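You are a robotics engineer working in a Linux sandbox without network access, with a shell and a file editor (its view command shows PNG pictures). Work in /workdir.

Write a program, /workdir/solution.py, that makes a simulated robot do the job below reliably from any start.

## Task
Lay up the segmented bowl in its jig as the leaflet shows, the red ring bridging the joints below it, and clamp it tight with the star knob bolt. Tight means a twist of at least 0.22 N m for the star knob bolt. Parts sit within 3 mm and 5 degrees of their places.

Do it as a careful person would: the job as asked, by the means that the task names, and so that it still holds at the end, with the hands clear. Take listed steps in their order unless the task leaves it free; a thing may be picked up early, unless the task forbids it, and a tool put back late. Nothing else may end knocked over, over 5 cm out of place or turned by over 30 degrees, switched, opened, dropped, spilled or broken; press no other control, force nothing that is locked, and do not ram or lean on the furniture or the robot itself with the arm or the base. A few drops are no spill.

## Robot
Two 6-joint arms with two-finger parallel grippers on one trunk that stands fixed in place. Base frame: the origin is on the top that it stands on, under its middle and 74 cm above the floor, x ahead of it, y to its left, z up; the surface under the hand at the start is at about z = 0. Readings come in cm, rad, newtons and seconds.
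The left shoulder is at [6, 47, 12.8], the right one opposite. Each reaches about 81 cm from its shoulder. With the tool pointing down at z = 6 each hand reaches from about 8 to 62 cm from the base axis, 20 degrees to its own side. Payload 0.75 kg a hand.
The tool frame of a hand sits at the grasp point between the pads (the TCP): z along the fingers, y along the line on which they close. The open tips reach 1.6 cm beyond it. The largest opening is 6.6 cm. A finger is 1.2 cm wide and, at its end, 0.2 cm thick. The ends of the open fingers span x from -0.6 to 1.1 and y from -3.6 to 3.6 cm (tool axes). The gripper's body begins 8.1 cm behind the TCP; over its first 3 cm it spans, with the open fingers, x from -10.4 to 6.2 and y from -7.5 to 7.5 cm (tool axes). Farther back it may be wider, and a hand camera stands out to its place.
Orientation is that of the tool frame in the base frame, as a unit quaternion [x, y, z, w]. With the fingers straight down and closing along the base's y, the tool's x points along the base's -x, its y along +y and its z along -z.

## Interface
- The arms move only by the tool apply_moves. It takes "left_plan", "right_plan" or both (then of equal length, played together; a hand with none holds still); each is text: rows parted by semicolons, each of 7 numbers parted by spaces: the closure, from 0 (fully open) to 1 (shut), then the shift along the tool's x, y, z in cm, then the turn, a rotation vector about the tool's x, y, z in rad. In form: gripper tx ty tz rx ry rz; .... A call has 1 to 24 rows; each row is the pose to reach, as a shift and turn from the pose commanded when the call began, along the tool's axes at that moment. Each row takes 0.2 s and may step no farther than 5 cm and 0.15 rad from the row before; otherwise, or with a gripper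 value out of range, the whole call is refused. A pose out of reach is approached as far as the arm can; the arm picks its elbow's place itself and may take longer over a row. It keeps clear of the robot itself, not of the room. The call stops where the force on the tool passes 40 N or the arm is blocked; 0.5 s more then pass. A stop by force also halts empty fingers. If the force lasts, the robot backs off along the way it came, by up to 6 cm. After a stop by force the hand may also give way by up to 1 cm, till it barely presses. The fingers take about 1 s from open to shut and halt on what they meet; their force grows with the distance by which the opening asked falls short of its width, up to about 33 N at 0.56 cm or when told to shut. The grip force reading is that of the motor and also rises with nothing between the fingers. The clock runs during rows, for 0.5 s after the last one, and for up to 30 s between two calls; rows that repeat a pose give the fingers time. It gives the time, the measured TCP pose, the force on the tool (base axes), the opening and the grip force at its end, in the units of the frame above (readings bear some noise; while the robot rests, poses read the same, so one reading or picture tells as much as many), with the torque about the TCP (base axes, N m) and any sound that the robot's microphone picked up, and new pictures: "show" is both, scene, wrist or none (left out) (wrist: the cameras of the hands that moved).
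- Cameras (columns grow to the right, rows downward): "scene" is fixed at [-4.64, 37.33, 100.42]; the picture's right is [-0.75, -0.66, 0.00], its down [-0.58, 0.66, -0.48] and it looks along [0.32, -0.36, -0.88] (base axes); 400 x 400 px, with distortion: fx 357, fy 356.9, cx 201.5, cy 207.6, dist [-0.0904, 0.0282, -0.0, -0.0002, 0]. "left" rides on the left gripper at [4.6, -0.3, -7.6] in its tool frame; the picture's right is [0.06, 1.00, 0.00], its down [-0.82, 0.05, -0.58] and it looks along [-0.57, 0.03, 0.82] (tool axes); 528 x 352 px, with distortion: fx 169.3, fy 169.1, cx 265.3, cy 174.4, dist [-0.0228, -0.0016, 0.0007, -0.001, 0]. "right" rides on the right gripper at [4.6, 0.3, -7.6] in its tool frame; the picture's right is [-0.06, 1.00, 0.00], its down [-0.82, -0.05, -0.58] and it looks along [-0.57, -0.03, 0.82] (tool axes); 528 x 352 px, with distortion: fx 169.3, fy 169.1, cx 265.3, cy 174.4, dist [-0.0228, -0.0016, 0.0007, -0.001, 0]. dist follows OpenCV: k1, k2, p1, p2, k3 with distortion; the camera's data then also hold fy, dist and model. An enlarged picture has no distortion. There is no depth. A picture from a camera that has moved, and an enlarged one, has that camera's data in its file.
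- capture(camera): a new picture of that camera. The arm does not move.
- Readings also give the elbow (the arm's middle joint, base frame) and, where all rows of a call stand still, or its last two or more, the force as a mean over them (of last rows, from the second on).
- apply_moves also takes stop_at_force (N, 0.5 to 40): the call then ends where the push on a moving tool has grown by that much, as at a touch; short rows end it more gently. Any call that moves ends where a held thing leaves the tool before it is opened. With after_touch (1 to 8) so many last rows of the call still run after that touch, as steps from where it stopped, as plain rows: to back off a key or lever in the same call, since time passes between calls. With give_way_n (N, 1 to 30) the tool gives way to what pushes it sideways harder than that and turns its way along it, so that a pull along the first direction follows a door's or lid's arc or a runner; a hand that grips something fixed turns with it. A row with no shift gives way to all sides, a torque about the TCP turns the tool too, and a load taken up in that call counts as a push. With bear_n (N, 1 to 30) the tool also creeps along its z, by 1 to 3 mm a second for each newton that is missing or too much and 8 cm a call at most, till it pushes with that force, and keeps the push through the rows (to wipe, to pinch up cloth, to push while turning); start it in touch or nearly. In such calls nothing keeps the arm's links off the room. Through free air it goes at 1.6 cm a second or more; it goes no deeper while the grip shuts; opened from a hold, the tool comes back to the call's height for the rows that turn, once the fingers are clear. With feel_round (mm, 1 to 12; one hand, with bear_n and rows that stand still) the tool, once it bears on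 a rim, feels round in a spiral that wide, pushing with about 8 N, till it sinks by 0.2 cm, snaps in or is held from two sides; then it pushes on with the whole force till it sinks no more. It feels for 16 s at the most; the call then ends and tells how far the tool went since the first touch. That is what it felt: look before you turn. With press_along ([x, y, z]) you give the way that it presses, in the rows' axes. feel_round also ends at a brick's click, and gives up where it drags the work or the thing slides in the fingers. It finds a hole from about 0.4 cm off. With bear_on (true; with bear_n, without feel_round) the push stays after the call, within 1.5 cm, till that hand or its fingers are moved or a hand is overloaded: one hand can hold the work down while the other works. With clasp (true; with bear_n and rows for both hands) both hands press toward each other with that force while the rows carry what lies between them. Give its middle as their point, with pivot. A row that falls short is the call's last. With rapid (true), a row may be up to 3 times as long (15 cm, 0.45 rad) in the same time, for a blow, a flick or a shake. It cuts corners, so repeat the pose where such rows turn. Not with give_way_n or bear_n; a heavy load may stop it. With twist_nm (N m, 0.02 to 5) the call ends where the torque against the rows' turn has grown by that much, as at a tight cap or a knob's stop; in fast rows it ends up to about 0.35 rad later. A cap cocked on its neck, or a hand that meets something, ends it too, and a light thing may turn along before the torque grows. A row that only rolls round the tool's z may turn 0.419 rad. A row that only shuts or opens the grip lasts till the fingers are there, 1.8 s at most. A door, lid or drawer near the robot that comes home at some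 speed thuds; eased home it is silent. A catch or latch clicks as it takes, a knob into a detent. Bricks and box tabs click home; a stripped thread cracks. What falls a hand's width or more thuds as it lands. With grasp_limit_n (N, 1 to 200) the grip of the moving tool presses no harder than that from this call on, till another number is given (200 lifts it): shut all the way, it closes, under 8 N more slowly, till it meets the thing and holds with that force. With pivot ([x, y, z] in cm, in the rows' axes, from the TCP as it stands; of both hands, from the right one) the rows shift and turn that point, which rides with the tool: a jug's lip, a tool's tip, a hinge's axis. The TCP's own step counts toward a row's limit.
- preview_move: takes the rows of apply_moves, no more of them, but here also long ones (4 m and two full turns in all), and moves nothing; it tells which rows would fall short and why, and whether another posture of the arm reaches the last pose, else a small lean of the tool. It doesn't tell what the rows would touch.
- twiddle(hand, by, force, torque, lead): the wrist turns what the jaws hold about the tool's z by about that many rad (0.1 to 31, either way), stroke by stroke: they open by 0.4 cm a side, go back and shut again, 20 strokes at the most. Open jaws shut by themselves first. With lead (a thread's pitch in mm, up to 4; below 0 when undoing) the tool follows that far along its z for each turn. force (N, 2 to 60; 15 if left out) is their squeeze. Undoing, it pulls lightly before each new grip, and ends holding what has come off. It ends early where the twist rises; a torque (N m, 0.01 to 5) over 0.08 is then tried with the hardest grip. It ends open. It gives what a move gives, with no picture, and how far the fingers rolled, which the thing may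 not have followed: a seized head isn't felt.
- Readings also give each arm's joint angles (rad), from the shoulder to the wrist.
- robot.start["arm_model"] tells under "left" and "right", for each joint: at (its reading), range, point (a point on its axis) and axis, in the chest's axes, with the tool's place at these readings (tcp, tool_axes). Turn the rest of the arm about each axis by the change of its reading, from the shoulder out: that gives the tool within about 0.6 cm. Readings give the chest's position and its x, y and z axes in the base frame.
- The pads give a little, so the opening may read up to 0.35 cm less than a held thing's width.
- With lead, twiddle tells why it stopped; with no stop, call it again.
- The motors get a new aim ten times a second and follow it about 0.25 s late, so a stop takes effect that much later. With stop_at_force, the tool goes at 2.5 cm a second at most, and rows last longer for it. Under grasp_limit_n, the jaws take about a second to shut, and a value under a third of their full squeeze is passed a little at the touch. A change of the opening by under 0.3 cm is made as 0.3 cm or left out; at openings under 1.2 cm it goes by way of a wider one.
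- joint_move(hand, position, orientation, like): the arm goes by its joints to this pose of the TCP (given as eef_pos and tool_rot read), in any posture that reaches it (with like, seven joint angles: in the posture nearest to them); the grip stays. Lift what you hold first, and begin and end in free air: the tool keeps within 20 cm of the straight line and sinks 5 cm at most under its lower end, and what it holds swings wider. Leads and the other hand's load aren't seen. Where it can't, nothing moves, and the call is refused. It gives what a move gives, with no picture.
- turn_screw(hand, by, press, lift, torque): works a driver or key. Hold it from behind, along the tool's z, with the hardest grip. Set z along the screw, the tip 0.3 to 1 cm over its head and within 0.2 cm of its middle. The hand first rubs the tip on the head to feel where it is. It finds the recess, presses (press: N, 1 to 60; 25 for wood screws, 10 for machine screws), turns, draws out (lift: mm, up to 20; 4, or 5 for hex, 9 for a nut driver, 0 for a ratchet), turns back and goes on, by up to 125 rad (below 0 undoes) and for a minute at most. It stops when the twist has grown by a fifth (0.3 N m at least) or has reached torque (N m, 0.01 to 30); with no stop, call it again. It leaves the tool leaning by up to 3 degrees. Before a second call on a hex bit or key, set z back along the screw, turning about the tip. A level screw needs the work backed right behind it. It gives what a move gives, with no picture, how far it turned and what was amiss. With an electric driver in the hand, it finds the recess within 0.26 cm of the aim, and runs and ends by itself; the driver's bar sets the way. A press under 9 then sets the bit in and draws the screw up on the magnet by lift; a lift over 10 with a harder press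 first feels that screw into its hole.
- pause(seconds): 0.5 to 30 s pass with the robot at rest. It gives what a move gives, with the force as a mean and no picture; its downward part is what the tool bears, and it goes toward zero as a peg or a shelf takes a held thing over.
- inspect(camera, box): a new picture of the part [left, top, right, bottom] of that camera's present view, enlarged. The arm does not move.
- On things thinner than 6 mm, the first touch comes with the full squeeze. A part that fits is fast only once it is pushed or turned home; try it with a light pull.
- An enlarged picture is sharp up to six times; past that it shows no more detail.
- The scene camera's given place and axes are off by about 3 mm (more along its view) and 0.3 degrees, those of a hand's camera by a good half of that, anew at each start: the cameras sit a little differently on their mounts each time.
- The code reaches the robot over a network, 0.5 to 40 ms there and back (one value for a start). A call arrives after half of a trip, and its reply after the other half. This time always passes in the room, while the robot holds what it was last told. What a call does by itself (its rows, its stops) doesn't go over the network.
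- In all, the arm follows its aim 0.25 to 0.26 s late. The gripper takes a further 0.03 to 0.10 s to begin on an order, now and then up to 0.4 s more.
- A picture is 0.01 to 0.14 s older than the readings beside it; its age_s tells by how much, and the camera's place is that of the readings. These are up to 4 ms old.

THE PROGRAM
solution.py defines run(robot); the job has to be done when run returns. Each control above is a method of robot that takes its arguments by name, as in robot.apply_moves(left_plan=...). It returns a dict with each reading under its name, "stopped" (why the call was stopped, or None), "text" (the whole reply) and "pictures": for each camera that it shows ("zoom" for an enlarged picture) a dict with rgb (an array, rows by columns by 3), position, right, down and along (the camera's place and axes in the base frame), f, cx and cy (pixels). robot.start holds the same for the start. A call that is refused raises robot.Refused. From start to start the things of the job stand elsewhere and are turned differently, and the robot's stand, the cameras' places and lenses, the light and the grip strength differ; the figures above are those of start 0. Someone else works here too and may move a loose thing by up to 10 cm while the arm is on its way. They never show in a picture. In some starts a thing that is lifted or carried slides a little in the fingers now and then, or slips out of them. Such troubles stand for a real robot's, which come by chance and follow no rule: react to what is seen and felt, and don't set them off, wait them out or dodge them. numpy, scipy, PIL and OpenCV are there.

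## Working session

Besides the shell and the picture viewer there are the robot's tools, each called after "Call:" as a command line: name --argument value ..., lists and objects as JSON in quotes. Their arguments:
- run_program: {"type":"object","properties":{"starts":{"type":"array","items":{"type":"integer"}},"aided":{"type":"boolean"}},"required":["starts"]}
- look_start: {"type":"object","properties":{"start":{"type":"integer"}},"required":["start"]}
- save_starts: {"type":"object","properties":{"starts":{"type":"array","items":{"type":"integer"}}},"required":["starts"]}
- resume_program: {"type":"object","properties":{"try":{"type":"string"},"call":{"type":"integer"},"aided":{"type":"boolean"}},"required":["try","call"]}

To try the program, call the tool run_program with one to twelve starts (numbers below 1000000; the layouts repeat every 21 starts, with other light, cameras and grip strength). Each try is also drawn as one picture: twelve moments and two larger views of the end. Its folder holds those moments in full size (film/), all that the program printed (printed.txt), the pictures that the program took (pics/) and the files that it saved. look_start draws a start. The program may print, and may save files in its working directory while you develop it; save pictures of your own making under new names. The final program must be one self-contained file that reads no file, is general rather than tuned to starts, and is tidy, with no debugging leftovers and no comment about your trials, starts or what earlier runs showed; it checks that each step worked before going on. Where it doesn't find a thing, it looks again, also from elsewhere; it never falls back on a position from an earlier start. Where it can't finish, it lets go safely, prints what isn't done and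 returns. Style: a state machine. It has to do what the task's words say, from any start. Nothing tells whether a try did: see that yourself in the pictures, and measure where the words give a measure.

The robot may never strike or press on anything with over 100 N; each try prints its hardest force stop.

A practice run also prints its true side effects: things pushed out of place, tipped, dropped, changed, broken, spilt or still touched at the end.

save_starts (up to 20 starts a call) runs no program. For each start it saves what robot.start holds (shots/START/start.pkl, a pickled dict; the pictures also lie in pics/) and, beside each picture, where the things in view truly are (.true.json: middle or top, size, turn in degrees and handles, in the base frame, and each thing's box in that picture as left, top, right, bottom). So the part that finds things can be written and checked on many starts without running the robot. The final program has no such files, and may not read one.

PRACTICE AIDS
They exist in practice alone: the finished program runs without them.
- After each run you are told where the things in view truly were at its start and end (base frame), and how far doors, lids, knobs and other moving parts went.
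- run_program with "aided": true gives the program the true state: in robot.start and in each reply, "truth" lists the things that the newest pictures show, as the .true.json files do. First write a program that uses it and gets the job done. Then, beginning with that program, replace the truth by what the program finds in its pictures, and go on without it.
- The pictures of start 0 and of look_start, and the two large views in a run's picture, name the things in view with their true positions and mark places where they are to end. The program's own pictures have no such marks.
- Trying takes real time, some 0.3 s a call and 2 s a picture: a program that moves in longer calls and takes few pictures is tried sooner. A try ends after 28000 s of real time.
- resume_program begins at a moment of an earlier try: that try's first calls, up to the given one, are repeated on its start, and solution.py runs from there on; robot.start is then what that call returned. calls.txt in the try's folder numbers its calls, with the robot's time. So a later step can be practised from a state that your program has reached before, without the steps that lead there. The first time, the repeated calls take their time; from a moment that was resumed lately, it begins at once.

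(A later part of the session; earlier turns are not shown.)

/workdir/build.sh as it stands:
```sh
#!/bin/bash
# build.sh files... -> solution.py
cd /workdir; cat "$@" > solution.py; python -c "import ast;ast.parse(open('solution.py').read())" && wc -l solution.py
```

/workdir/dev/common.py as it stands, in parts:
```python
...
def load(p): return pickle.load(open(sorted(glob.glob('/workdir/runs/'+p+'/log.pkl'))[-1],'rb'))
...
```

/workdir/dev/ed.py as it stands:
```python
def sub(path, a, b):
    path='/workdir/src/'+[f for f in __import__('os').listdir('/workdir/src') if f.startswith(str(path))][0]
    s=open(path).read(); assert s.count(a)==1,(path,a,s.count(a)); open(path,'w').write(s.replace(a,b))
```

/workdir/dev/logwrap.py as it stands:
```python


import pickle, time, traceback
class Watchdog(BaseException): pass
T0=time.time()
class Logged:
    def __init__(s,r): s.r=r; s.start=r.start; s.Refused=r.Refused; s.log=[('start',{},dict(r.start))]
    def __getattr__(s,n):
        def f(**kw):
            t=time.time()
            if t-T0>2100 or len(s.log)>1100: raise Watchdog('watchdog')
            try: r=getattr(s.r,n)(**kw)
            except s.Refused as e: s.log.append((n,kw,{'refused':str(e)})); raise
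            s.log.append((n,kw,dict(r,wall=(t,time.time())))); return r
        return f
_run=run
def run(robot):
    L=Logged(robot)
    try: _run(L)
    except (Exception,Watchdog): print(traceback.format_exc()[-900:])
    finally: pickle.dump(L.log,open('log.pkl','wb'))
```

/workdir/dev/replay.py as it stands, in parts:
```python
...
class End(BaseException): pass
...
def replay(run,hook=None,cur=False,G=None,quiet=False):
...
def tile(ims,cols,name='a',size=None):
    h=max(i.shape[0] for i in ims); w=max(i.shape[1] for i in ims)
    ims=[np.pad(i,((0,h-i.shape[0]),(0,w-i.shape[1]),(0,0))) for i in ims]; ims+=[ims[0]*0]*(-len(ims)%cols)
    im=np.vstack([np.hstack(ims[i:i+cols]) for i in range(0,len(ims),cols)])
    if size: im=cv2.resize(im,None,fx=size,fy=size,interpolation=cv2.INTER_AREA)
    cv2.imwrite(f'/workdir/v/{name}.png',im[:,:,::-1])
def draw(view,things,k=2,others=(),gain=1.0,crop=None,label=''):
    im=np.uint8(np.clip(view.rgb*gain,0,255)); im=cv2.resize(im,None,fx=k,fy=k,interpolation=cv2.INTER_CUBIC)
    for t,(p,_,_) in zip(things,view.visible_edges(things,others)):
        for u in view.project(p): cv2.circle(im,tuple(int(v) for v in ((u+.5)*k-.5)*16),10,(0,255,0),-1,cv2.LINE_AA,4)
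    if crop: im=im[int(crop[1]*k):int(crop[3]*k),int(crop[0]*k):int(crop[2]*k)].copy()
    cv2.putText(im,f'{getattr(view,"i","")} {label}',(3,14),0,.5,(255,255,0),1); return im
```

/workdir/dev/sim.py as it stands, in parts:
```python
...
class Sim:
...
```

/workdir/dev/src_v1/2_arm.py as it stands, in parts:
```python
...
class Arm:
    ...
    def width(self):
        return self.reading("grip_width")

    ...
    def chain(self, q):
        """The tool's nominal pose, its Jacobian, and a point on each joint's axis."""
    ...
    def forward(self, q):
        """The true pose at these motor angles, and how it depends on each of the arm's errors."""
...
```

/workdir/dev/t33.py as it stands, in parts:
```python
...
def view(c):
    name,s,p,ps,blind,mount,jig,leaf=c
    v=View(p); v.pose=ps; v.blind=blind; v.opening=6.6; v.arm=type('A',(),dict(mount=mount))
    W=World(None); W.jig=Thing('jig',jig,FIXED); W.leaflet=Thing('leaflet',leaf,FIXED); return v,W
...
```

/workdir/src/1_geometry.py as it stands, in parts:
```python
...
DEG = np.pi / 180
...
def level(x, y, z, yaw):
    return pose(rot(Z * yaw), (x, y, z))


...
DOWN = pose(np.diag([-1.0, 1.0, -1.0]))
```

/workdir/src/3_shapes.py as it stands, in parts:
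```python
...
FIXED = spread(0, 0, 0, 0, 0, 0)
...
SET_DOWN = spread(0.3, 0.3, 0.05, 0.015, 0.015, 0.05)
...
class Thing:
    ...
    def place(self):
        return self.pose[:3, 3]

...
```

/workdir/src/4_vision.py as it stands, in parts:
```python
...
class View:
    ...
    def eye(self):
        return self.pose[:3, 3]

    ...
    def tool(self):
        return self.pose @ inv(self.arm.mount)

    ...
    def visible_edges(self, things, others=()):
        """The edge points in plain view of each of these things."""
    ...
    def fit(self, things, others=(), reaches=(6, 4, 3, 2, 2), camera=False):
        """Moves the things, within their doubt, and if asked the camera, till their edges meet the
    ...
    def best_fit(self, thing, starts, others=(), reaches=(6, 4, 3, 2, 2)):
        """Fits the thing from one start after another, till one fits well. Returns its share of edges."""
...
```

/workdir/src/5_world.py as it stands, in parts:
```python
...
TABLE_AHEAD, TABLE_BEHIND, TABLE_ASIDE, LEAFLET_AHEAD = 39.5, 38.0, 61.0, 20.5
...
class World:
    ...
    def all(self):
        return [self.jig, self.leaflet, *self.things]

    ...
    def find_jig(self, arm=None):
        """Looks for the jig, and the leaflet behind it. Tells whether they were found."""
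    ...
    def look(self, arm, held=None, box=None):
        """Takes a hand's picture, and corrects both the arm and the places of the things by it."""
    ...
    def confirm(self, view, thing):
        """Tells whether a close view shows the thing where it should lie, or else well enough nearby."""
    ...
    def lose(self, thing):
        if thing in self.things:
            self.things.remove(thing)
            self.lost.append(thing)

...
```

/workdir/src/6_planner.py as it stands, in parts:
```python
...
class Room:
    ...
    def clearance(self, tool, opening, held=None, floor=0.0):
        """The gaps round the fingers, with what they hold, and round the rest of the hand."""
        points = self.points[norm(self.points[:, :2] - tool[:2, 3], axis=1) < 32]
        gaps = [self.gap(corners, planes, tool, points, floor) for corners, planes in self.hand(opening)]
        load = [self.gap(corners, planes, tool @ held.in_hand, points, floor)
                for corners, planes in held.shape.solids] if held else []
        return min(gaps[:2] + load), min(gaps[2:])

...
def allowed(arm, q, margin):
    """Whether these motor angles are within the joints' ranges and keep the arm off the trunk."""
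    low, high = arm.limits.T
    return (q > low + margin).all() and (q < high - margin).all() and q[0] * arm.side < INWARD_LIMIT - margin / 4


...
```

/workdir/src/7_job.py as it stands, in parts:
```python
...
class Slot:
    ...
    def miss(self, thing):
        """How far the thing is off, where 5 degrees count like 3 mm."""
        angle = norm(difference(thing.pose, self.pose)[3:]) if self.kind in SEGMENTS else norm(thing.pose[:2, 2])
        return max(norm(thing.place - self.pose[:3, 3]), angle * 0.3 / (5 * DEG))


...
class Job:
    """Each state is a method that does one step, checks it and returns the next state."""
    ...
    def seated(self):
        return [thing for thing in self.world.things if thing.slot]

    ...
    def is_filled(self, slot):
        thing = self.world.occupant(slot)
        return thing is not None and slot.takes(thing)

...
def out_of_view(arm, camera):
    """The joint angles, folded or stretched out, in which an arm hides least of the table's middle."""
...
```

```bash
cd /workdir/dev && cat replay.py common.py | head -90; python r1.py '030*' 0 9 2>&1 | cut -c1-170 | tail -n +91 | head -50
```

```text
# replays a run's log through that run's own solution.py (or src with cur=True), calling hook(job,state_name,i) after each state
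import glob,pickle,sys,time,numpy as np,cv2
np.set_printoptions(precision=2,suppress=True,linewidth=220)
class End(BaseException): pass
class Replay:
    class Refused(Exception): pass
    def __init__(s,L): s.L=L; s.i=0; s.start=L[0][2]
    def __getattr__(s,n):
        def f(**kw):
            if s.i+1>=len(s.L): raise End('log ends')
            if s.L[s.i+1][0]!=n: raise End(f'diverged at {s.i+1}: {n} vs {s.L[s.i+1][0]}')
            s.i+=1; r=s.L[s.i][2]
            if 'refused' in r: raise s.Refused(r['refused'])
            return r
        return f
def replay(run,hook=None,cur=False,G=None,quiet=False):
    d=sorted(glob.glob('/workdir/runs/'+run))[-1]; L=pickle.load(open(d+'/log.pkl','rb')); G={} if G is None else G
    if cur:
        for f in sorted(glob.glob('/workdir/src/*.py')): exec(compile(open(f).read(),f,'exec'),G)
    else: exec(compile(open(d+'/solution.py').read().split('import pickle, time, traceback')[0],d+'/solution.py','exec'),G)
    R=Replay(L); J=G['Job'](R); J.R=R; J.views=[]; pic=J.world.picture
    if quiet: G['print']=lambda *a,**k: None
    def picture(*a,**k):
        v=pic(*a,**k); v.i=R.i; v.prior=v.pose; J.views=J.views[-3:]+[v]; return v
    J.world.picture=picture
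    import inspect
    names=[n for n in G['Job'].__dict__ if callable(G['Job'].__dict__[n]) and f'self.{n}' in ''.join(l for l in open(d+'/solution.py').read().replace(f'self.{n}(','').splitlines(True)) and n!='run']
    for n in names:
        def mk(n,f):
            def w():
                i0=R.i
                try: return f()
                finally:
                    if hook: hook(J,n,i0)
            w.__name__=n; return w
        setattr(J,n,mk(n,getattr(J,n)))
    try: J.run()
    except End as e: print('END',e)
    return J
def tile(ims,cols,name='a',size=None):
    h=max(i.shape[0] for i in ims); w=max(i.shape[1] for i in ims)
    ims=[np.pad(i,((0,h-i.shape[0]),(0,w-i.shape[1]),(0,0))) for i in ims]; ims+=[ims[0]*0]*(-len(ims)%cols)
    im=np.vstack([np.hstack(ims[i:i+cols]) for i in range(0,len(ims),cols)])
    if size: im=cv2.resize(im,None,fx=size,fy=size,interpolation=cv2.INTER_AREA)
    cv2.imwrite(f'/workdir/v/{name}.png',im[:,:,::-1])
def draw(view,things,k=2,others=(),gain=1.0,crop=None,label=''):
    im=np.uint8(np.clip(view.rgb*gain,0,255)); im=cv2.resize(im,None,fx=k,fy=k,interpolation=cv2.INTER_CUBIC)
    for t,(p,_,_) in zip(things,view.visible_edges(things,others)):
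        for u in view.project(p): cv2.circle(im,tuple(int(v) for v in ((u+.5)*k-.5)*16),10,(0,255,0),-1,cv2.LINE_AA,4)
    if crop: im=im[int(crop[1]*k):int(crop[3]*k),int(crop[0]*k):int(crop[2]*k)].copy()
    cv2.putText(im,f'{getattr(view,"i","")} {label}',(3,14),0,.5,(255,255,0),1); return im
import glob,pickle,json,sys,time
for f in sorted(glob.glob('/workdir/src/*.py')): exec(compile(open(f).read(),f,'exec'))
np.set_printoptions(precision=2,suppress=True,linewidth=200)
def tile(ims,cols,name='a',size=None):
    h=max(i.shape[0] for i in ims); w=max(i.shape[1] for i in ims)
    ims=[np.pad(i,((0,h-i.shape[0]),(0,w-i.shape[1]),(0,0))) for i in ims]; ims+=[ims[0]*0]*(-len(ims)%cols)
    im=np.vstack([np.hstack(ims[i:i+cols]) for i in range(0,len(ims),cols)])
    if size: im=cv2.resize(im,None,fx=size,fy=size,interpolation=cv2.INTER_AREA)
    cv2.imwrite(f'/workdir/v/{name}.png',im[:,:,::-1])
def load(p): return pickle.load(open(sorted(glob.glob('/workdir/runs/'+p+'/log.pkl'))[-1],'rb'))
def draw(view,things,k=2,others=(),gain=1.0):
    im=np.uint8(np.clip(view.rgb*gain,0,255)); im[...,2]=np.where(view.blind>0,im[...,2]//2+70,im[...,2]); im=cv2.resize(im,None,fx=k,fy=k,interpolation=cv2.INTER_CUBIC)
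    for t,(p,_,_) in zip(things,view.visible_edges(things,others)):
        for u in view.project(p): cv2.circle(im,tuple(int(v) for v in ((u+.5)*k-.5)*16),12,(0,255,0),-1,cv2.LINE_AA,4)
        if len(p): cv2.putText(im,t.kind[:2],tuple(int(v) for v in view.project(p).mean(0)*k),0,.4,(0,255,255),1)
    return im
class Fake:
    Refused=KeyError
    def __init__(s,L): s.start=L[0][2]
def truth(s):
    out=[]
    for c in('scene','left','right'):
        for t in json.load(open(f'/workdir/shots/{s%21}/pics/000_{c}.true.json'))['things']:
            k='foot' if 'foot' in t['name'] else t['name'].split()[0]
            if k in SHAPES and not any(norm(o.place[:2]-t['centre'][:2])<1 for o in out): out.append(Thing(k,level(*t['centre'][:2],0,t['yaw']*DEG)@RESTS[k]))
    return out
 295 approach dark  l sup 0.79 jig 0.86 cam [ 0.14  0.06  0.6   0.06 -0.02 -0.05] stand 0.90 seat [33.64  2.19  2.5 ] -0
 300 grip     dark  l w 3.29 [ 0.2   0.    0.03 -0.05 -0.08 -0.06]
 302 carry    dark  l sup 0.00 jig 0.92 cam [ 0.21 -0.08  0.17  0.   -0.02 -0.1 ] inhand [ 0.71 -0.1  -0.53  0.21  0.41 -0.1 ]
 310 seat     dark  l calls 8 at [ 1.08  0.18 -0.39  0.19  0.25 -0.01] F [-3.4, 4.6, -0.3]
 312 release  dark  l 
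 313 check    dark  l sup 0.98 jig 0.93 cam [ 0.05 -0.07  0.37  0.06  0.03 -0.05] off [ 0.66  0.22 -0.51  0.18  0.21  0.33]
 315 approach pale  r stand 0.00 slide [  7.07 -24.71   1.  ] -174
approach: the right arm stopped (stopped in row 5 (right hand): the arm was blocked (upper arm on something outside); the commanded pose is now the measured one)
 316 recover  pale  r 
examine: the right arm stopped (stopped in row 5 (right hand): the arm was blocked; the commanded pose is now the measured one)
search: the right arm stopped (stopped in row 3 (right hand): the arm was blocked (upper arm on something outside); the commanded pose is now the measured one)
search: the right arm stopped (stopped in row 6 (right hand): the arm was blocked (upper arm on something outside); the commanded pose is now the measured one)
search: the right arm stopped (stopped in row 4 (right hand): the arm was blocked; the commanded pose is now the measured one)
 379 approach pale  r stand 0.91 slide [  7.1  -24.59   1.  ] -174
approach: the right arm stopped (stopped in row 20 (right hand): the arm was blocked (upper arm on something outside); the commanded pose is now the measured one)
 380 recover  pale  r 
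examine: the right arm stopped (stopped in row 5 (right hand): the arm was blocked (upper arm on something outside); the commanded pose is now the measured one)
search: the right arm stopped (stopped in row 8 (right hand): the arm was blocked (upper arm on something outside); the commanded pose is now the measured one)
 391 approach pale  r stand 0.96 slide [  7.16 -24.61   1.  ] -174
approach: the right arm stopped (stopped in row 5 (right hand): the arm was blocked (upper arm on something outside); the commanded pose is now the measured one)
 392 recover  pale  r 
examine: the right arm stopped (stopped in row 5 (right hand): the arm was blocked (upper arm on something outside); the commanded pose is now the measured one)
 397 approach pale  r stand 0.95 slide [  7.12 -24.62   1.  ] -174
approach: the right arm stopped (stopped in row 6 (right hand): the arm was blocked (upper arm on something outside); the commanded pose is now the measured one)
 398 recover  pale  r 
examine: the right arm stopped (stopped in row 7 (right hand): the arm was blocked (upper arm on something outside); the commanded pose is now the measured one)
search: the right arm stopped (stopped in row 5 (right hand): the arm was blocked (upper arm on something outside); the commanded pose is now the measured one)
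search: the right arm stopped (stopped in row 4 (right hand): the arm was blocked; the commanded pose is now the measured one)
 420 approach pale  r stand 0.80 slide [  7.1  -24.64   1.  ] -174
approach: the right arm stopped (stopped in row 24 (right hand): the arm was blocked (upper arm on something outside); the commanded pose is now the measured one)
 421 recover  pale  r 
examine: the right arm stopped (stopped in row 7 (right hand): the arm was blocked (upper arm on something outside); the commanded pose is now the measured one)
 448 approach pale  r stand 0.89 slide [  6.96 -24.66   1.  ] -177
approach: the right arm stopped (stopped in row 6 (right hand): the arm was blocked (upper arm on something outside); the commanded pose is now the measured one)
 449 recover  pale  r 
examine: the right arm stopped (stopped in row 3 (right hand): the arm was blocked (upper arm on something outside); the commanded pose is now the measured one)
search: the right arm stopped (stopped in row 3 (right hand): the arm was blocked (upper arm on something outside); the commanded pose is now the measured one)
Not done: 1 pale part(s) not in place.
Not done: 8 red part(s) not in place.
Not done: 1 foot part(s) not in place.
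Not done: 1 spacer part(s) not in place.
Not done: 1 bolt part(s) not in place.
Not done: the bowl is not clamped.
```

```bash
cd /workdir/dev && cat > t51.py <<'E'
from replay import *
G={}; ims=[]
def hook(J,n,i0):
    if n=='check' and J.move.slot:
        v=J.views[-1]; d=G['difference']; inv=np.linalg.inv; S=np.array([10,10,10,57.3,57.3,57.3])
        print(J.R.i,J.move.arm.name)
        for t in J.seated():
            print('   ',t.kind,round(G['yaw_of'](t.slot.pose)*57.3),'*' if t is J.move.thing else ' ',f'sup {v.support.get(t) or 0:.2f} miss {t.slot.miss(t):.2f}',d(inv(t.slot.pose)@t.pose,np.eye(4))*S, len(v.visible_edges([t],[o for o in J.world.all() if o is not t])[0][0]))
        if J.R.i>200: ims.append(draw(v,[J.world.jig,*J.seated()],3,crop=(150,40,400,240),label=n,gain=1.0))
    if J.R.i>314: raise End('x')
J=replay(sys.argv[1],hook,G=G,quiet=True)
tile(ims[1:5],2,size=.9)
E
python t51.py '030*' | tail -48
```

```text
207 left
    dark -90   sup 0.95 miss 0.15 [ 1.13  0.83 -0.44  0.1  -0.25  0.38] 69
    dark 90   sup 0.80 miss 0.12 [ 0.68  0.9   0.25 -0.03  0.3  -0.18] 41
    pale 45   sup 0.94 miss 0.10 [-0.89 -0.09 -0.45 -0.06 -0.06 -0.41] 12
    dark 0   sup 1.00 miss 0.17 [ 0.69 -1.46 -0.38 -0.27 -0.53  0.31] 26
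    pale 135 * sup 1.00 miss 0.10 [ 0.84 -0.37  0.26 -0.44 -0.1  -0.1 ] 47
    dark 180   sup 1.00 miss 0.12 [0.84 0.54 0.62 0.04 0.5  0.09] 60
243 right
    dark -90   sup 1.00 miss 0.15 [ 0.89  1.07 -0.59  0.01 -0.3   0.24] 40
    dark 90   sup 1.00 miss 0.08 [ 0.72  0.14  0.24  0.08  0.1  -0.44] 27
    pale 45   sup 0.90 miss 0.10 [-0.72  0.55 -0.34  0.19 -0.53  0.05] 70
    dark 0   sup 0.97 miss 0.15 [ 0.4  -1.26 -0.66 -0.52 -0.35 -0.2 ] 74
    pale 135   sup 1.00 miss 0.23 [ 2.26  0.47  0.28 -0.4  -0.05 -0.17] 17
    dark 180   sup 0.82 miss 0.08 [ 0.12  0.58  0.5  -0.03  0.64 -0.23] 62
    pale -135 * sup 1.00 miss 0.12 [-1.17 -0.27  0.14  0.18  0.2   0.59] 47
261 left
    dark -90   sup 0.90 miss 0.19 [ 1.51  0.97 -0.59  0.02 -0.41  0.65] 26
    dark 90   sup 1.00 miss 0.09 [ 0.89 -0.18  0.22  0.06  0.06 -0.04] 42
    pale 45   sup 1.00 miss 0.08 [-0.73  0.3  -0.29  0.01 -0.49 -0.17] 29
    dark 0   sup 1.00 miss 0.19 [ 0.82 -1.46 -0.82 -0.27 -0.24 -0.09] 63
    pale 135 * sup 1.00 miss 0.08 [ 0.45  0.45  0.47 -0.13  0.17  0.46] 48
    dark 180   sup 0.92 miss 0.08 [ 0.44 -0.29  0.53  0.39  0.77  0.2 ] 62
    pale -135   sup 1.00 miss 0.19 [ 1.5  -1.15  0.2   0.15  0.21  0.53] 17
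277 right
    dark -90   sup 1.00 miss 0.17 [ 0.8   1.26 -0.71 -0.   -0.49 -0.25] 38
    dark 90   sup 0.97 miss 0.11 [ 1.1  -0.08  0.2   0.2  -0.13 -0.66] 31
    pale 45   sup 1.00 miss 0.07 [-0.56  0.47 -0.12  0.2  -1.09 -0.02] 71
    dark 0   sup 0.97 miss 0.16 [ 0.52 -1.18 -0.94 -0.44 -0.18 -0.26] 63
    pale 135   sup 1.00 miss 0.28 [ 2.08  1.84  0.49 -0.15  0.14 -0.01] 15
    dark 180   sup 0.98 miss 0.07 [ 0.22 -0.45  0.36  0.73  0.85 -0.22] 47
    pale -135 * sup 1.00 miss 0.10 [ 0.74  0.64  0.28  0.12  0.41 -0.07] 47
293 left
    dark -90   sup 0.87 miss 0.21 [ 1.55  1.2  -0.72  0.02 -0.62  0.27] 21
    dark 90   sup 1.00 miss 0.10 [ 0.93 -0.27  0.1   0.23 -0.17  0.06] 39
    pale 45   sup 0.96 miss 0.07 [-0.64  0.28 -0.08  0.04 -1.06  0.18] 27
    dark 0   sup 0.98 miss 0.20 [ 0.85 -1.55 -0.96 -0.31 -0.23 -0.24] 55
    pale 135 * sup 1.00 miss 0.08 [ 0.78  0.02  0.2  -0.28 -0.11  0.21] 47
    dark 180   sup 0.86 miss 0.13 [ 0.55 -1.11  0.29  0.69  0.97  0.48] 58
    pale -135   sup 0.95 miss 0.16 [ 1.62 -0.11  0.3   0.13  0.38  0.05] 17
313 left
    dark -90   sup 0.97 miss 0.09 [ 0.53  0.17 -0.73  0.17 -0.56  0.51] 22
    dark 90   sup 0.96 miss 0.11 [ 1.09  0.02  0.07  0.07 -0.18  0.25] 21
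    pale 45   sup 0.89 miss 0.09 [ 0.44 -0.8  -0.15  0.07 -1.1   0.32] 38
    dark 0 * sup 0.98 miss 0.09 [ 0.66  0.22 -0.51  0.18  0.21  0.33] 47
    pale 135   sup 1.00 miss 0.07 [ 0.69  0.22  0.06 -0.26 -0.   -0.02] 57
    dark 180   sup 0.93 miss 0.09 [ 0.42 -0.77  0.35  0.71  0.59  0.59] 68
    pale -135   sup 1.00 miss 0.09 [0.73 0.48 0.26 0.09 0.2  0.29] 27
END x
```

View /workdir/v/a.png

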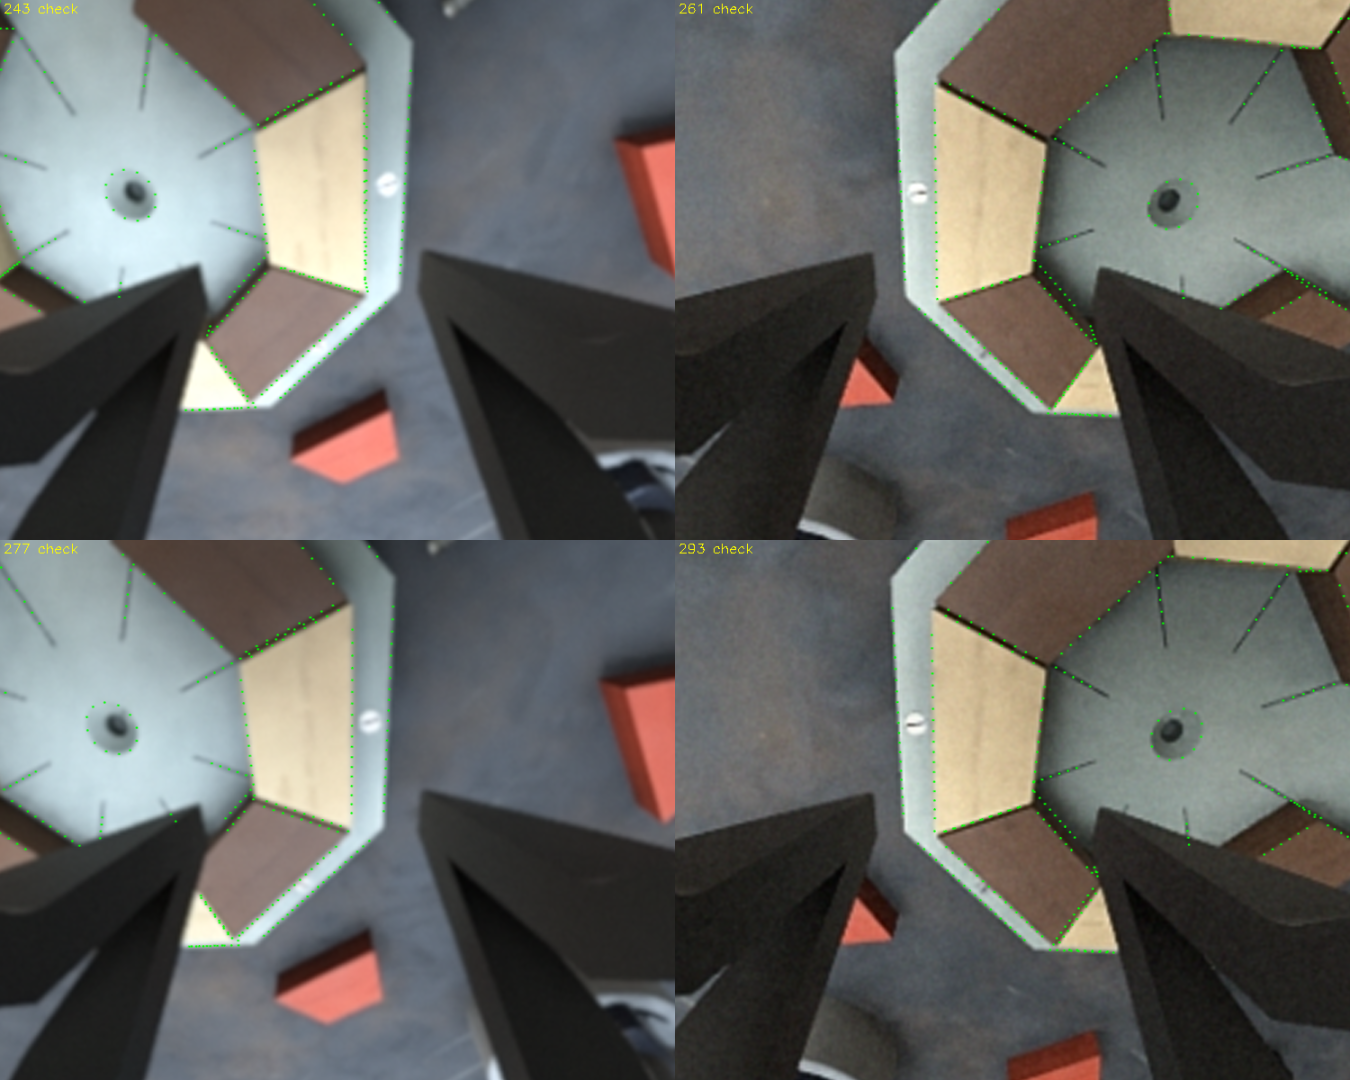

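```bash
cd /workdir/dev && cat t24.py; cat t40.py; cat sim.py | head -60; cat ed.py; python - <<'E'
import json,glob,numpy as np
P=[json.load(open(f))['position'] for f in sorted(glob.glob('/workdir/shots/*/pics/000_scene.json'))]
P=np.array(P); print(P.min(0),P.max(0))
E
```

```text
# offline planner check on all saved layouts (true part places, jig from the start picture)
from common import *
from sim import Sim
for s in map(int,sys.argv[1:]):
    R=Sim(s); J=Job(R); W=J.world
    v=W.find_jig() or None
    if v is None: print(s,'no jig'); continue
    W.things=truth(s); J.steps=leaflet_steps(W.jig); t0=time.time(); out=[]; worst=0
    for t in W.things: t.merit=1
    try:
      while True:
        st=J.choose()
        if st!=J.approach:
            if st==J.search:
                step=next(p for p in J.steps if not all(map(J.is_filled,p))); 
                if step[0].kind in('spacer','bolt','foot'): break
                for sl in step:
                    if not J.is_filled(sl): t=Thing(sl.kind,sl.pose); t.slot=sl; W.things.append(t); out.append('?')
                continue
            break
        m=J.move; J.busy=m.arm; lean=np.arccos(-(m.source@inv(m.grasp.in_hand))[2,2])/DEG
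        sk=wrap(yaw_of(m.source)-yaw_of(m.thing.pose))/DEG; out.append((f"[{sk:.0f}]" .replace("[","[" if m.grasp.opening else "[drag") if m.grasp.use=="slide" else "")+f"{m.thing.kind[0]}{m.arm.name[0].upper()}{lean:.0f}"+('' if m.slot else f"{m.grasp.use[:2] if m.grasp.use=='slide' else ''}*{m.thing.place[0]:.0f},{m.thing.place[1]:.0f}>{m.target[0,3]:.0f},{m.target[1,3]:.0f}")); m.thing.pose=m.target; m.thing.slot=m.slot
        if len(out)>40: break
    except Trouble as e: out.append(str(e))
    print(s,W.jig.place[:2].round(),round(time.time()-t0),' '.join(out))
    if 'brought' in out[-1]:
        P=J.planner; sl=[x for p in J.steps for x in p if not J.is_filled(x)][0]; t=[t for t in W.of_kind(sl.kind) if not t.slot][0]; print(t.place,[(a.name,round(np.sqrt(g.cost)*40),round(c,1)) for (a,g),(c,_) in P.picks(t).items()],sl.pose[:3,3],[(a.name,round(np.sqrt(g.cost)*40),round(c,1)) for (a,g),(c,_) in P.seats(sl).items()])
# coverage: a lone red segment anywhere on the table -> moves needed till it is in a slot
from common import *
from sim import Sim
R=Sim(7); J=Job(R); W=J.world; W.find_jig(); rng=np.random.default_rng(int(sys.argv[1])); t0=time.time(); tally=Counter()
while time.time()-t0<float(sys.argv[2]):
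    p=np.array([rng.uniform(2,62),rng.uniform(-54,54),0]); kind=rng.choice(['red','dark'])
    if not W.on_table(p,4) or norm(p-W.jig.place)<14.5 or min(norm((p-a.shoulder)[:2]) for a in J.arms)>62: continue
    if 16<p[0]<42 and abs(p[1])<35: continue
    t=Thing(kind,level(*p,rng.uniform(-3.14,3.14))@RESTS[kind]); W.things=[t]; W.lost=[]; slots=leaflet_steps(W.jig)[0 if kind=='dark' else 2][rng.integers(4):][:1]; out=[]; y0=yaw_of(t.pose)/DEG
    try:
        for k in range(7):
            m=J.planner.choose([t],slots,None); out.append('seat' if m.slot else 'drag' if not m.grasp.opening else 'askew' if m.grasp.use=='slide' else 'relay'); t.pose=m.target
            if m.slot: break
    except Trouble as e: out.append('FAIL')
    tally[' '.join(out)]+=1
    if out[-1]!='seat' or len(out)>4: print(kind,p[:2].round(),round(y0),out,t.place[:2].round(),flush=True)
print(tally)
# kinematic stand-in that only returns start pictures: catches plain bugs before a real run
from common import *
class Sim:
    Refused=KeyError
    def __init__(s,n):
        s.start=pickle.load(open(f'/workdir/shots/{n}/start.pkl','rb')); s.r=dict(s.start); l=Link(s); s.a={h:Arm(l,h) for h in('left','right')}; s.cmd={h:a.chain(a.joints())[0] for h,a in s.a.items()}; s.log=[]; s.rows=0
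    def put(s,h,T):
        a=s.a[h]; q=a.solve(T); q0=a.joints() if not hasattr(a,'q') else a.q; lo=q-a.lead(q,np.ones(6)); hi=q-a.lead(q,-np.ones(6)); a.q=q=np.clip(q0,lo,hi); s.cmd[h]=T; T=a.chain(q)[0]
        s.r[h+'_eef_pos']=T[:3,3]; s.r[h+'_tool_rot']=Rotation.from_matrix(T[:3,:3]).as_quat(); s.r[h+'_joint angles']=np.insert(q*a.signs,2,0)
    def apply_moves(s,**k):
        for h in s.a:
            if h+'_plan' in k:
                C=s.cmd[h]; rows=k[h+'_plan'].split(';'); assert len(rows)<=24; s.rows+=len(rows)
                for r in rows:
                    v=np.array(r.split(),float); T=C@pose(rot(v[4:]),v[1:4]); d=difference(T,s.cmd[h]); assert norm(d[:3])<5 and norm(d[3:])<.15,d; s.put(h,T); s.r[h+'_grip_width']=6.6*(1-v[0])
        return dict(s.r,pictures={})
    def joint_move(s,hand,position,orientation,like): s.put(hand,pose(Rotation.from_quat(orientation).as_matrix(),position)); return dict(s.r)
    def capture(s,camera): return {'pictures':s.start['pictures']}
    def inspect(s,camera,box): return {'pictures':{'zoom':s.start['pictures'][camera]}}
def sub(path, a, b):
    path='/workdir/src/'+[f for f in __import__('os').listdir('/workdir/src') if f.startswith(str(path))][0]
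    s=open(path).read(); assert s.count(a)==1,(path,a,s.count(a)); open(path,'w').write(s.replace(a,b))
[-93.84 -47.05  54.88] [  5.58 175.37 159.18]
```

```bash
cd /workdir/dev && cat > t52.py <<'E'
from common import *
from sim import Sim
for s in list(range(20))+list(range(21,41)):
    R=Sim(s); J=Job(R); W=J.world; ok=W.find_jig(); cam=R.start['pictures']['scene']
    print(s,W.jig.place[:2].round(1) if ok else None,np.round(cam['position']),[('folded' if out_of_view(a,cam)[1]<0 else 'STRETCH') for a in J.arms],[np.round(a.tool()[:3,3]).tolist() for a in J.arms])
E
python t52.py
```

```text
0 [31.7 -7. ] [ -5.  37. 100.] ['folded', 'folded'] [[34.0, 24.0, 22.0], [35.0, -7.0, 21.0]]
1 [31.6 -7.8] [-29. 111. 135.] ['STRETCH', 'folded'] [[33.0, 11.0, 25.0], [31.0, -16.0, 22.0]]
2 [31.  -6.5] [ -4.   7. 115.] ['folded', 'folded'] [[32.0, 14.0, 22.0], [33.0, -12.0, 21.0]]
3 [31.3 -6. ] [-60. 121. 106.] ['STRETCH', 'folded'] [[34.0, 10.0, 21.0], [29.0, -20.0, 26.0]]
4 [26.6 -2.8] [-30.  85. 105.] ['STRETCH', 'folded'] [[42.0, 34.0, 24.0], [29.0, -3.0, 26.0]]
5 [32.3 -8.4] [-14.  80. 117.] ['STRETCH', 'folded'] [[36.0, 20.0, 21.0], [27.0, -9.0, 26.0]]
6 None [-94. 146. 132.] ['STRETCH', 'folded'] [[34.0, 8.0, 23.0], [37.0, -19.0, 22.0]]
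7 [26.9  3.2] [-22.  12. 152.] ['folded', 'folded'] [[28.0, 21.0, 28.0], [29.0, -2.0, 21.0]]
8 [31.7 -6.9] [  4. -30. 117.] ['folded', 'folded'] [[40.0, 38.0, 28.0], [35.0, -7.0, 21.0]]
9 [32.3  3.6] [ -5. -42. 103.] ['folded', 'folded'] [[30.0, 19.0, 26.0], [29.0, -5.0, 27.0]]
10 [32.4  2.6] [-10. 116.  94.] ['STRETCH', 'folded'] [[27.0, 23.0, 32.0], [29.0, -1.0, 21.0]]
11 [32.2  3.4] [ 1. 81. 88.] ['STRETCH', 'folded'] [[28.0, 22.0, 31.0], [29.0, -1.0, 21.0]]
12 [32.6 -2.9] [-40.  62.  75.] ['folded', 'folded'] [[35.0, 36.0, 24.0], [35.0, -5.0, 21.0]]
13 [31.2  3.4] [-26.  51.  93.] ['folded', 'folded'] [[32.0, 34.0, 26.0], [29.0, 0.0, 21.0]]
14 [31.6 -6.6] [  6. -13. 116.] ['folded', 'folded'] [[30.0, 18.0, 26.0], [34.0, -10.0, 21.0]]
15 [31.8 -7.4] [-27.  57.  77.] ['folded', 'folded'] [[32.0, 33.0, 28.0], [29.0, 0.0, 21.0]]
16 [31.2 -6.6] [-31.  48.  93.] ['folded', 'folded'] [[36.0, 22.0, 22.0], [35.0, -6.0, 21.0]]
17 [32.   3.4] [-12. -37.  99.] ['folded', 'folded'] [[33.0, 47.0, 31.0], [40.0, -47.0, 20.0]]
18 [32.   2.3] [ 4. 66. 96.] ['STRETCH', 'folded'] [[38.0, 37.0, 25.0], [35.0, -5.0, 21.0]]
19 [32.  -7.3] [-12.   0. 158.] ['folded', 'folded'] [[32.0, 15.0, 28.0], [33.0, -13.0, 21.0]]
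21 [30.7 -7.1] [  5. -36. 111.] ['folded', 'folded'] [[28.0, 22.0, 30.0], [35.0, -7.0, 21.0]]
22 [32.6 -8. ] [-59. 147. 159.] ['STRETCH', 'folded'] [[34.0, 10.0, 21.0], [36.0, -21.0, 22.0]]
23 [30.8 -7.5] [-19.   4. 111.] ['folded', 'folded'] [[36.0, 21.0, 22.0], [34.0, -10.0, 21.0]]
24 [32.2 -7.9] [-29.  58.  77.] ['folded', 'folded'] [[35.0, 7.0, 24.0], [29.0, -20.0, 28.0]]
25 [26.5 -1.8] [-10.  -0.  65.] ['folded', 'folded'] [[36.0, 20.0, 22.0], [35.0, -6.0, 21.0]]
26 [32.1 -7.4] [-14.  -2. 113.] ['folded', 'folded'] [[38.0, 18.0, 21.0], [33.0, -12.0, 22.0]]
27 [31.  -7.6] [-25. 122. 128.] ['STRETCH', 'folded'] [[33.0, 13.0, 21.0], [37.0, -19.0, 22.0]]
28 [27.7  2. ] [-12.  76.  89.] ['STRETCH', 'folded'] [[38.0, 26.0, 25.0], [28.0, -5.0, 26.0]]
29 [32.6 -6.5] [  0. -20. 119.] ['folded', 'folded'] [[30.0, 29.0, 32.0], [35.0, -3.0, 21.0]]
30 [31.6  3.9] [-11.  14. 152.] ['folded', 'folded'] [[34.0, 28.0, 25.0], [35.0, -6.0, 21.0]]
31 [30.9  2.9] [-13. -47.  99.] ['folded', 'folded'] [[33.0, 32.0, 30.0], [29.0, -2.0, 21.0]]
32 [31.   3.4] [-13. -40. 104.] ['folded', 'folded'] [[27.0, 22.0, 33.0], [28.0, -4.0, 24.0]]
33 [33.1 -2.3] [-44.  90. 159.] ['folded', 'folded'] [[32.0, 27.0, 24.0], [29.0, -4.0, 21.0]]
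34 [36.4  3.9] [-28.  98. 100.] ['STRETCH', 'folded'] [[30.0, 30.0, 33.0], [29.0, -4.0, 21.0]]
35 [32.3 -7.1] [-37.  52.  70.] ['folded', 'folded'] [[32.0, 16.0, 28.0], [33.0, -13.0, 25.0]]
36 [31.5 -7.5] [-12.  43.  98.] ['folded', 'folded'] [[30.0, 29.0, 32.0], [29.0, -1.0, 21.0]]
37 None [-42.  71.  55.] ['STRETCH', 'folded'] [[30.0, 19.0, 29.0], [34.0, -8.0, 21.0]]
38 None [-47. 112. 133.] ['STRETCH', 'folded'] [[29.0, 30.0, 33.0], [40.0, -47.0, 20.0]]
39 [32.   3.8] [-10. -44.  98.] ['folded', 'folded'] [[33.0, 30.0, 28.0], [29.0, -0.0, 21.0]]
40 None [-49. 175. 151.] ['STRETCH', 'folded'] [[32.0, 14.0, 21.0], [27.0, -10.0, 26.0]]
```

```bash
cd /workdir/dev && python - <<'E'
from ed import sub
sub(6,"INWARD_LIMIT = 76.3 * DEG\n","INWARD_LIMIT, ELBOW_RADIUS = 76.3 * DEG, 6.8\n")
sub(6,"PAD = (0.2, 0, 1.1)\n","""DETOURS = [(0, 0), (1.5, 0), (3, 0), (3, 5), (0, -5), (7, 0), (3, -6), (7, 6), (0, -10), (5, 12), (7, -6), (5, -12),
           (13, 6), (13, 14), (13, -12), (20, 10)]
PAD = (0.2, 0, 1.1)
""")
sub(6,'''    def route(self, arm, goal, held=None):
        """Joint angles along a clear way to the goal, raised and drawn in as far as need be."""
        def gaps(q):
            return self.clearance(arm.forward(q)[0], max(arm.opening, arm.width()), held, floor=3.0)
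''','''    def elbow_gap(self, arm, q):
        """How far the elbow stays from the side wall."""
        elbow = arm.chain(q + arm.errors[:6])[2][2]
        return TABLE_ASIDE + (elbow - self.world.jig.place)[1] - ELBOW_RADIUS

    def route(self, arm, goal, held=None):
        """Joint angles along a clear way to the goal, raised and drawn in or out as far as need be."""
        def gaps(q):
            opening = max(arm.opening, arm.width())
            return np.r_[self.clearance(arm.forward(q)[0], opening, held, floor=3.0), self.elbow_gap(arm, q)]
''')
sub(6,"- 0.2, [1.5, 1.2])","- 0.2, [1.5, 1.2, 0.9])")
sub(6,"        for lift, pull in ((0, 0), (1.5, 0), (3, 0), (3, 5), (7, 0), (7, 6), (5, 12), (13, 6), (13, 14), (7, -6), (20, 10)):\n","        for lift, pull in DETOURS:\n")
sub(6,"        if not allowed(arm, q, 0.06):\n","        if not allowed(arm, q, 0.06) or self.elbow_gap(arm, q) < 1.2:\n")
sub(7,"level(22, -41 * arm.side, 24, 0) @ DOWN","level(26, -46 * arm.side, 24, 0) @ DOWN")
sub(5,'''        view.support = dict(zip(things, view.fit(things, [self.leaflet, *[held] * bool(held)], camera=True)))
        for thing, old in zip(things, before):
            if (view.support[thing] or 0) < 0.45:
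                thing.pose = old
''','''        others = [self.leaflet, *[held] * bool(held)]
        view.support = dict(zip(things, view.fit(things, others, camera=True)))
        for thing, old, (points, _, _) in zip(things, before, view.visible_edges(things, others)):
            if (view.support[thing] or 0) < 0.45 or len(points) < PLAIN_VIEW:
                thing.pose = old
''')
sub(5,"FINGER_BOX = (180, 95, 350, 235)\n","FINGER_BOX, PLAIN_VIEW = (180, 95, 350, 235), 28\n")
sub(5,"[0][0]) > 30]","[0][0]) >= PLAIN_VIEW]")
E
cat > t53.py <<'E'
# number of visible edge points of the moved thing in approach/check views, for all kinds
from replay import *
G={}
def hook(J,n,i0):
    if n in('check','approach') and J.move and J.views[-1].i>i0:
        v=J.views[-1]; t=J.move.thing
        print(J.R.i,n,t.kind,len(v.visible_edges([t],[o for o in J.world.all() if o is not t])[0][0]),end=' | ')
J=replay(sys.argv[1],hook,G=G,quiet=True)
E
python t53.py '015*'
```

```text
40 approach dark 47 | 54 check dark 47 | 56 approach dark 49 | 73 check dark 47 | 75 approach dark 66 | 92 check dark 66 | 95 approach dark 66 | 110 check dark 65 | 112 approach pale 66 | 129 check pale 52 | 132 approach pale 47 | 147 check pale 47 | 149 approach pale 47 | 163 check pale 47 | 166 approach pale 66 | 183 check pale 53 | 185 approach pale 47 | 203 check pale 53 | 205 approach red 61 | 215 approach red 61 | 217 approach red 61 | 236 check red 61 | 239 approach red 42 | 252 check red 42 | 254 approach red 42 | 268 check red 42 | 270 approach red 61 | 283 check red 48 | 285 approach red 42 | 299 check red 42 | 302 approach red 61 | 315 check red 61 | 317 approach red 42 | 328 approach red 61 | 344 check red 49 | 346 approach red 61 | 360 check red 47 | 362 approach foot 159 | 380 check foot 155 |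 382 approach foot 155 | 400 check foot 156 | 403 approach spacer 38 | 420 check spacer 38 | 422 approach bolt 92 | 
```

```bash
cd /workdir/dev && python - <<'E'
from ed import sub
sub(5,'''    def look(self, arm, held=None, box=None):
        """Takes a hand's picture, and corrects both the arm and the places of the things by it."""
''','''    def look(self, arm, held=None, box=None, doubted=()):
        """Takes a hand's picture, and corrects both the arm and the places of the things by it. Parts in
        the jig count as fixed, unless they are doubted."""
''')
sub(5,'''        view.support = dict(zip(things, view.fit(things, others, camera=True)))
''','''        with doubting(doubted):
            view.support = dict(zip(things, view.fit(things, others, camera=True)))
''')
sub(5,'''            others, before, thing.doubt = [t for t in self.all() if t is not thing], thing.pose, SET_DOWN
            clear = [view for view in views if len(view.visible_edges([thing], others)[0][0]) >= PLAIN_VIEW]
            if clear and max(view.best_fit(thing, [thing.pose, before], others) for view in clear) < 0.55:
                thing.pose = before
                self.lose(thing)
            thing.doubt = FIXED
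''','''            others, before = [t for t in self.all() if t is not thing], thing.pose
            clear = [view for view in views if len(view.visible_edges([thing], others)[0][0]) >= PLAIN_VIEW]
            with doubting([thing]):
                if clear and max(view.best_fit(thing, [thing.pose, before], others) for view in clear) < 0.55:
                    thing.pose = before
                    self.lose(thing)
''')
sub(5,'''def relief(channel''','''@contextlib.contextmanager
def doubting(things):
    """Lets these parts in the jig be fitted anew for a while."""
    for thing in things:
        thing.doubt = SET_DOWN
    try:
        yield
    finally:
        for thing in things:
            thing.doubt = FIXED


def relief(channel''')
sub(7,'''            for other in layer:
                other.doubt = SET_DOWN
            support = self.world.look(arm).support
        for other in layer:
            other.doubt = FIXED
            if''','''            support = self.world.look(arm, doubted=layer).support
        for other in layer:
            if''')
sub(7,'''        """Hovers over the part, and makes sure that it lies there."""
        thing, arm, grasp, source, _, _ = self.move
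''','''        """Hovers over the part, and makes sure that it lies there and needs moving."""
        thing, arm, grasp, source, _, slot = self.move
''')
sub(7,'''        view = self.world.look(arm)
        if thing.slot is None and not self.world.confirm(view, thing):
            return self.choose
''','''        view = self.world.look(arm, doubted=[thing] * bool(thing.slot))
        if slot and self.is_filled(slot) or not thing.slot and not self.world.confirm(view, thing):
            return self.choose
''')
sub(7,"min(0.15 + 0.04 * self.tries, 0.27)","min(0.17 + 0.04 * self.tries, 0.27)")
E
(python t24.py 7 9 10 11 13 28 30 > /tmp/a.txt 2>&1 &  python t24.py 17 18 31 32 34 39 4 > /tmp/b.txt 2>&1; wait); cat /tmp/a.txt /tmp/b.txt
```

```text
7 [27.  3.] 13 dR0 dR12 dL12 [39]dL48sl*3,18>3,17 dL36*3,17>20,18 dL0 pL0 pL12 pR12 [drag0]pR32sl*7,-24>10,-24 [-33]pR24sl*10,-24>10,-24 pR24*10,-24>26,-12 pR0 rR12 rR12 rL0 rL0 rL0 rR24 rR24 [-39]rL16sl*11,7>14,7 rL12
9 [32.  4.] 8 dR0 dR0 dL0 dL12 pL0 pL0 pR0 pL36 rL0 rL0 rL0 rL12 rR0 rR12 rR0 rR24
10 [32.  3.] 8 dR0 dR12 dL12 dR12 pR0 pR0 pL0 pL0 rL0 rL0 rL0 rL12 rR0 rR12 rR0 rR12
11 [32.  3.] 7 dR0 dR0 dL0 dL12 pR0 pR0 pL12 pL12 rL0 rL0 rL12 rL24 rR0 rR12 [-39]rR32sl*21,-44>20,-43 rR24 ? fL0
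13 [31.  3.] 8 dR0 dL0 dL0 [39]dR40sl*8,-27>8,-27 dR36 pR12 pR12 pL12 pR24 rR0 rR0 rR0 rL0 rL12 rL0 rR12 [25]rL16sl*48,1>44,-2 rL24*44,-2>32,18 rL0
28 [28.  2.] 12 dR0 dR12 dL12 [39]dL48sl*3,18>3,17 dL36*3,17>17,15 dL0 pL0 pL12 pR12 [39]pR40sl*7,-24>7,-24 pR24 rR12 rR12 rL0 rL0 rL0 rR12 rR12 [-33]rL24sl*11,7>11,10 rL12
30 [32.  4.] 8 dR0 dR0 dL0 dL12 pL0 pL0 pR0 pL36 rL0 rL0 rL12 rR0 rR12 rR12 rR12 rL12
17 [32.  3.] 8 dL0 dL0 dR0 dR0 pR0 pR0 pL0 pL24 rL0 rL0 rR0 rR0 rR24 rL12 rL36 rL24
18 [32.  2.] 8 dR0 dR12 dL12 dL0 pL12 pR0 pL24 pR12 rR12 rR0 rR12 rL0 rL0 rL12 rL48*18,38>20,12 rL0 rR30*56,-24>20,-6 rL0
31 [31.  3.] 7 dR0 dR12 dL12 dR12 pR0 pR0 pL0 pL0 rL0 rL0 rL12 rR0 rR12 rR0 rR12 rL0
32 [31.  3.] 8 dR0 dR0 dL0 dL12 pR0 pR0 pL12 pL12 rL0 rL0 rL24 rR0 rR12 [-44]rL16sl*58,32>58,32 rL12 [-39]rR32sl*21,-44>20,-43 rR24 ? fL0
34 [36.  4.] 16 dR0 dL0 dL12 [39]dR40sl*8,-27>8,-27 dR36 pR12 pR12 pL12 pR24 rR0 rR0 rR12 rL0 rL12 rL0 rR12 [drag0]rR16sl*48,1>47,4 [drag0]rL16sl*47,4>45,4 the red part lies where the fingers cannot get at it
39 [32.  4.] 8 dR0 dR12 dL12 dL0 pL12 pR0 pL24 pR12 rR12 rR0 rR12 rR12 rL0 rL0 rL12 rL48*18,38>23,15 rL0
4 [27. -3.] 12 dR0 dR12 dR0 dL12 pL0 pL0 pR12 [39]pR40sl*7,-32>7,-31 pR24*7,-31>17,-15 pR0 rR0 rL0 rL0 rL12 rL36 rR36 [49]rL24sl*10,8>11,8 rL24 [-39]rR32sl*7,-23>7,-23 rR24*7,-23>26,-18 rR0
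```

```bash
cd /workdir/dev && (python t40.py 1 100 > /tmp/a.txt 2>&1 &  python t40.py 2 100 > /tmp/b.txt 2>&1; wait); cat /tmp/a.txt /tmp/b.txt
```

```text
red [ 2. 32.] 148 ['drag', 'FAIL'] [-1. 34.]
Counter({'seat': 179, 'relay seat': 77, 'askew relay seat': 22, 'askew seat': 19, 'drag askew relay seat': 2, 'drag relay seat': 1, 'drag FAIL': 1})
dark [ 61. -22.] -108 ['drag', 'drag', 'FAIL'] [ 65. -24.]
dark [ 20. -53.] -146 ['drag', 'FAIL'] [ 17. -54.]
Counter({'seat': 152, 'relay seat': 90, 'askew seat': 22, 'askew relay seat': 16, 'drag drag FAIL': 1, 'drag FAIL': 1})
```

```bash
cd /workdir && ./build.sh src/*.py dev/logwrap.py
```

```text
2025 solution.py
```

Call:
run_program --starts '[51]'

```text
start 51: the program ran to its end; ended at 1334 s after 775 calls; force stops 0; side effects: none; picture: runs/031_start51/film.png
truly, at the start (base frame, cm): dark segment middle [23.3, 21.1, 1.0], turned 17.0 degrees; pale segment middle [12.8, -12.1, 1.0], turned 138.0 degrees; dark segment middle [27.2, 32.2, 1.0], turned -176.0 degrees; pale segment middle [38.7, 35.4, 1.0], turned 94.0 degrees; dark segment middle [40.1, -14.2, 1.0], turned -63.0 degrees; pale segment middle [14.7, 18.7, 1.0], turned -179.0 degrees; dark segment middle [50.1, -39.4, 1.0], turned 57.0 degrees; pale segment middle [41.5, -25.4, 1.0], turned -163.0 degrees; red segment middle [34.6, -38.2, 1.0], turned -87.0 degrees; red segment middle [9.3, 26.1, 1.0], turned -92.0 degrees; red segment middle [36.2, 22.4, 1.0], turned 25.0 degrees; red segment middle [56.1, -24.6, 1.0], turned 25.0 degrees; red segment middle [48.1, 36.0, 1.0], turned 10.0 degrees; red segment middle [20.4, -11.3, 1.0], turned -14.0 degrees; red segment middle [45.2, -2.0, 1.0], turned 173.0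 degrees; bowl foot middle [36.0, 50.3, 1.4], turned -127.0 degrees
truly, at the end (base frame, cm): dark segment middle [38.5, 3.0, 2.6], turned 0.0 degrees; pale segment middle [26.5, -1.9, 2.6], turned -135.0 degrees; dark segment middle [31.5, 9.9, 2.6], turned 90.0 degrees; pale segment middle [36.4, 7.9, 2.6], turned 45.0 degrees; pale segment middle [26.6, 8.0, 2.6], turned 135.0 degrees; dark segment middle [24.6, 3.1, 2.6], turned 180.0 degrees; pale segment middle [36.4, -2.0, 2.6], turned -45.0 degrees; red segment middle [33.8, -2.5, 4.6], turned -67.0 degrees; red segment middle [26.0, 5.2, 4.6], turned 158.0 degrees; red segment middle [37.0, 0.6, 4.6], turned -23.0 degrees; red segment middle [29.2, -2.5, 4.6], turned -112.0 degrees; red segment middle [33.8, 8.4, 4.6], turned 68.0 degrees; red segment middle [25.9, 0.8, 4.6], turned -157.0 degrees; red segment middle [29.4, 8.4, 4.6], turned 113.0 degrees; red segment middle [37.0, 5.3, 4.6], turned 23.0 degrees; bowl foot middle [31.5, 2.9, 7.0], turned 174.0 degrees
grip: the right arm stopped (stopped in row 6 (right hand): the held thing left the tool; the commanded pose is now the measured one)
carry: the left arm stopped (stopped in row 7 (left hand): the held thing left the tool; the commanded pose is now the measured one)
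carry: the left arm stopped (stopped in row 23 (left hand): the held thing left the tool; the commanded pose is now the measured one)
seat: the left arm stopped (stopped in row 5 (left hand): the held thing left the tool; the commanded pose is now the measured one)
seat: the left arm does not come to rest where it should
insert_bolt: the right arm does not come to rest where it should
:
  File "solution.py", line 2023, in run
    try: _run(L)
         ~~~~^^^
  File "solution.py", line 2004, in run
    Job(robot).run()
    ~~~~~~~~~~~~~~^^
  File "solution.py", line 1613, in run
    state = state()
  File "solution.py", line 1840, in check
    self.world.confirm(self.world.look(arm), thing)
                       ~~~~~~~~~~~~~~~^^^^^
  File "solution.py", line 981, in look
    view = self.picture(arm, box)
  File "solution.py", line 943, in picture
    return View(self.link.call("capture", camera=camera)["pictures"][camera], arm)
                ~~~~~~~~~~~~~~^^^^^^^^^^^^^^^^^^^^^^^^^^
  File "solution.py", line 143, in call
    reply = getattr(self.robot, name)(**arguments)
  File "solution.py", line 2015, in f
    if t-T0>2100 or len(s.log)>1100: raise Watchdog('watchdog')
                                     ^^^^^^^^^^^^^^^^^^^^^^^^^^
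<run_path>.Watchdog: watchdog
```

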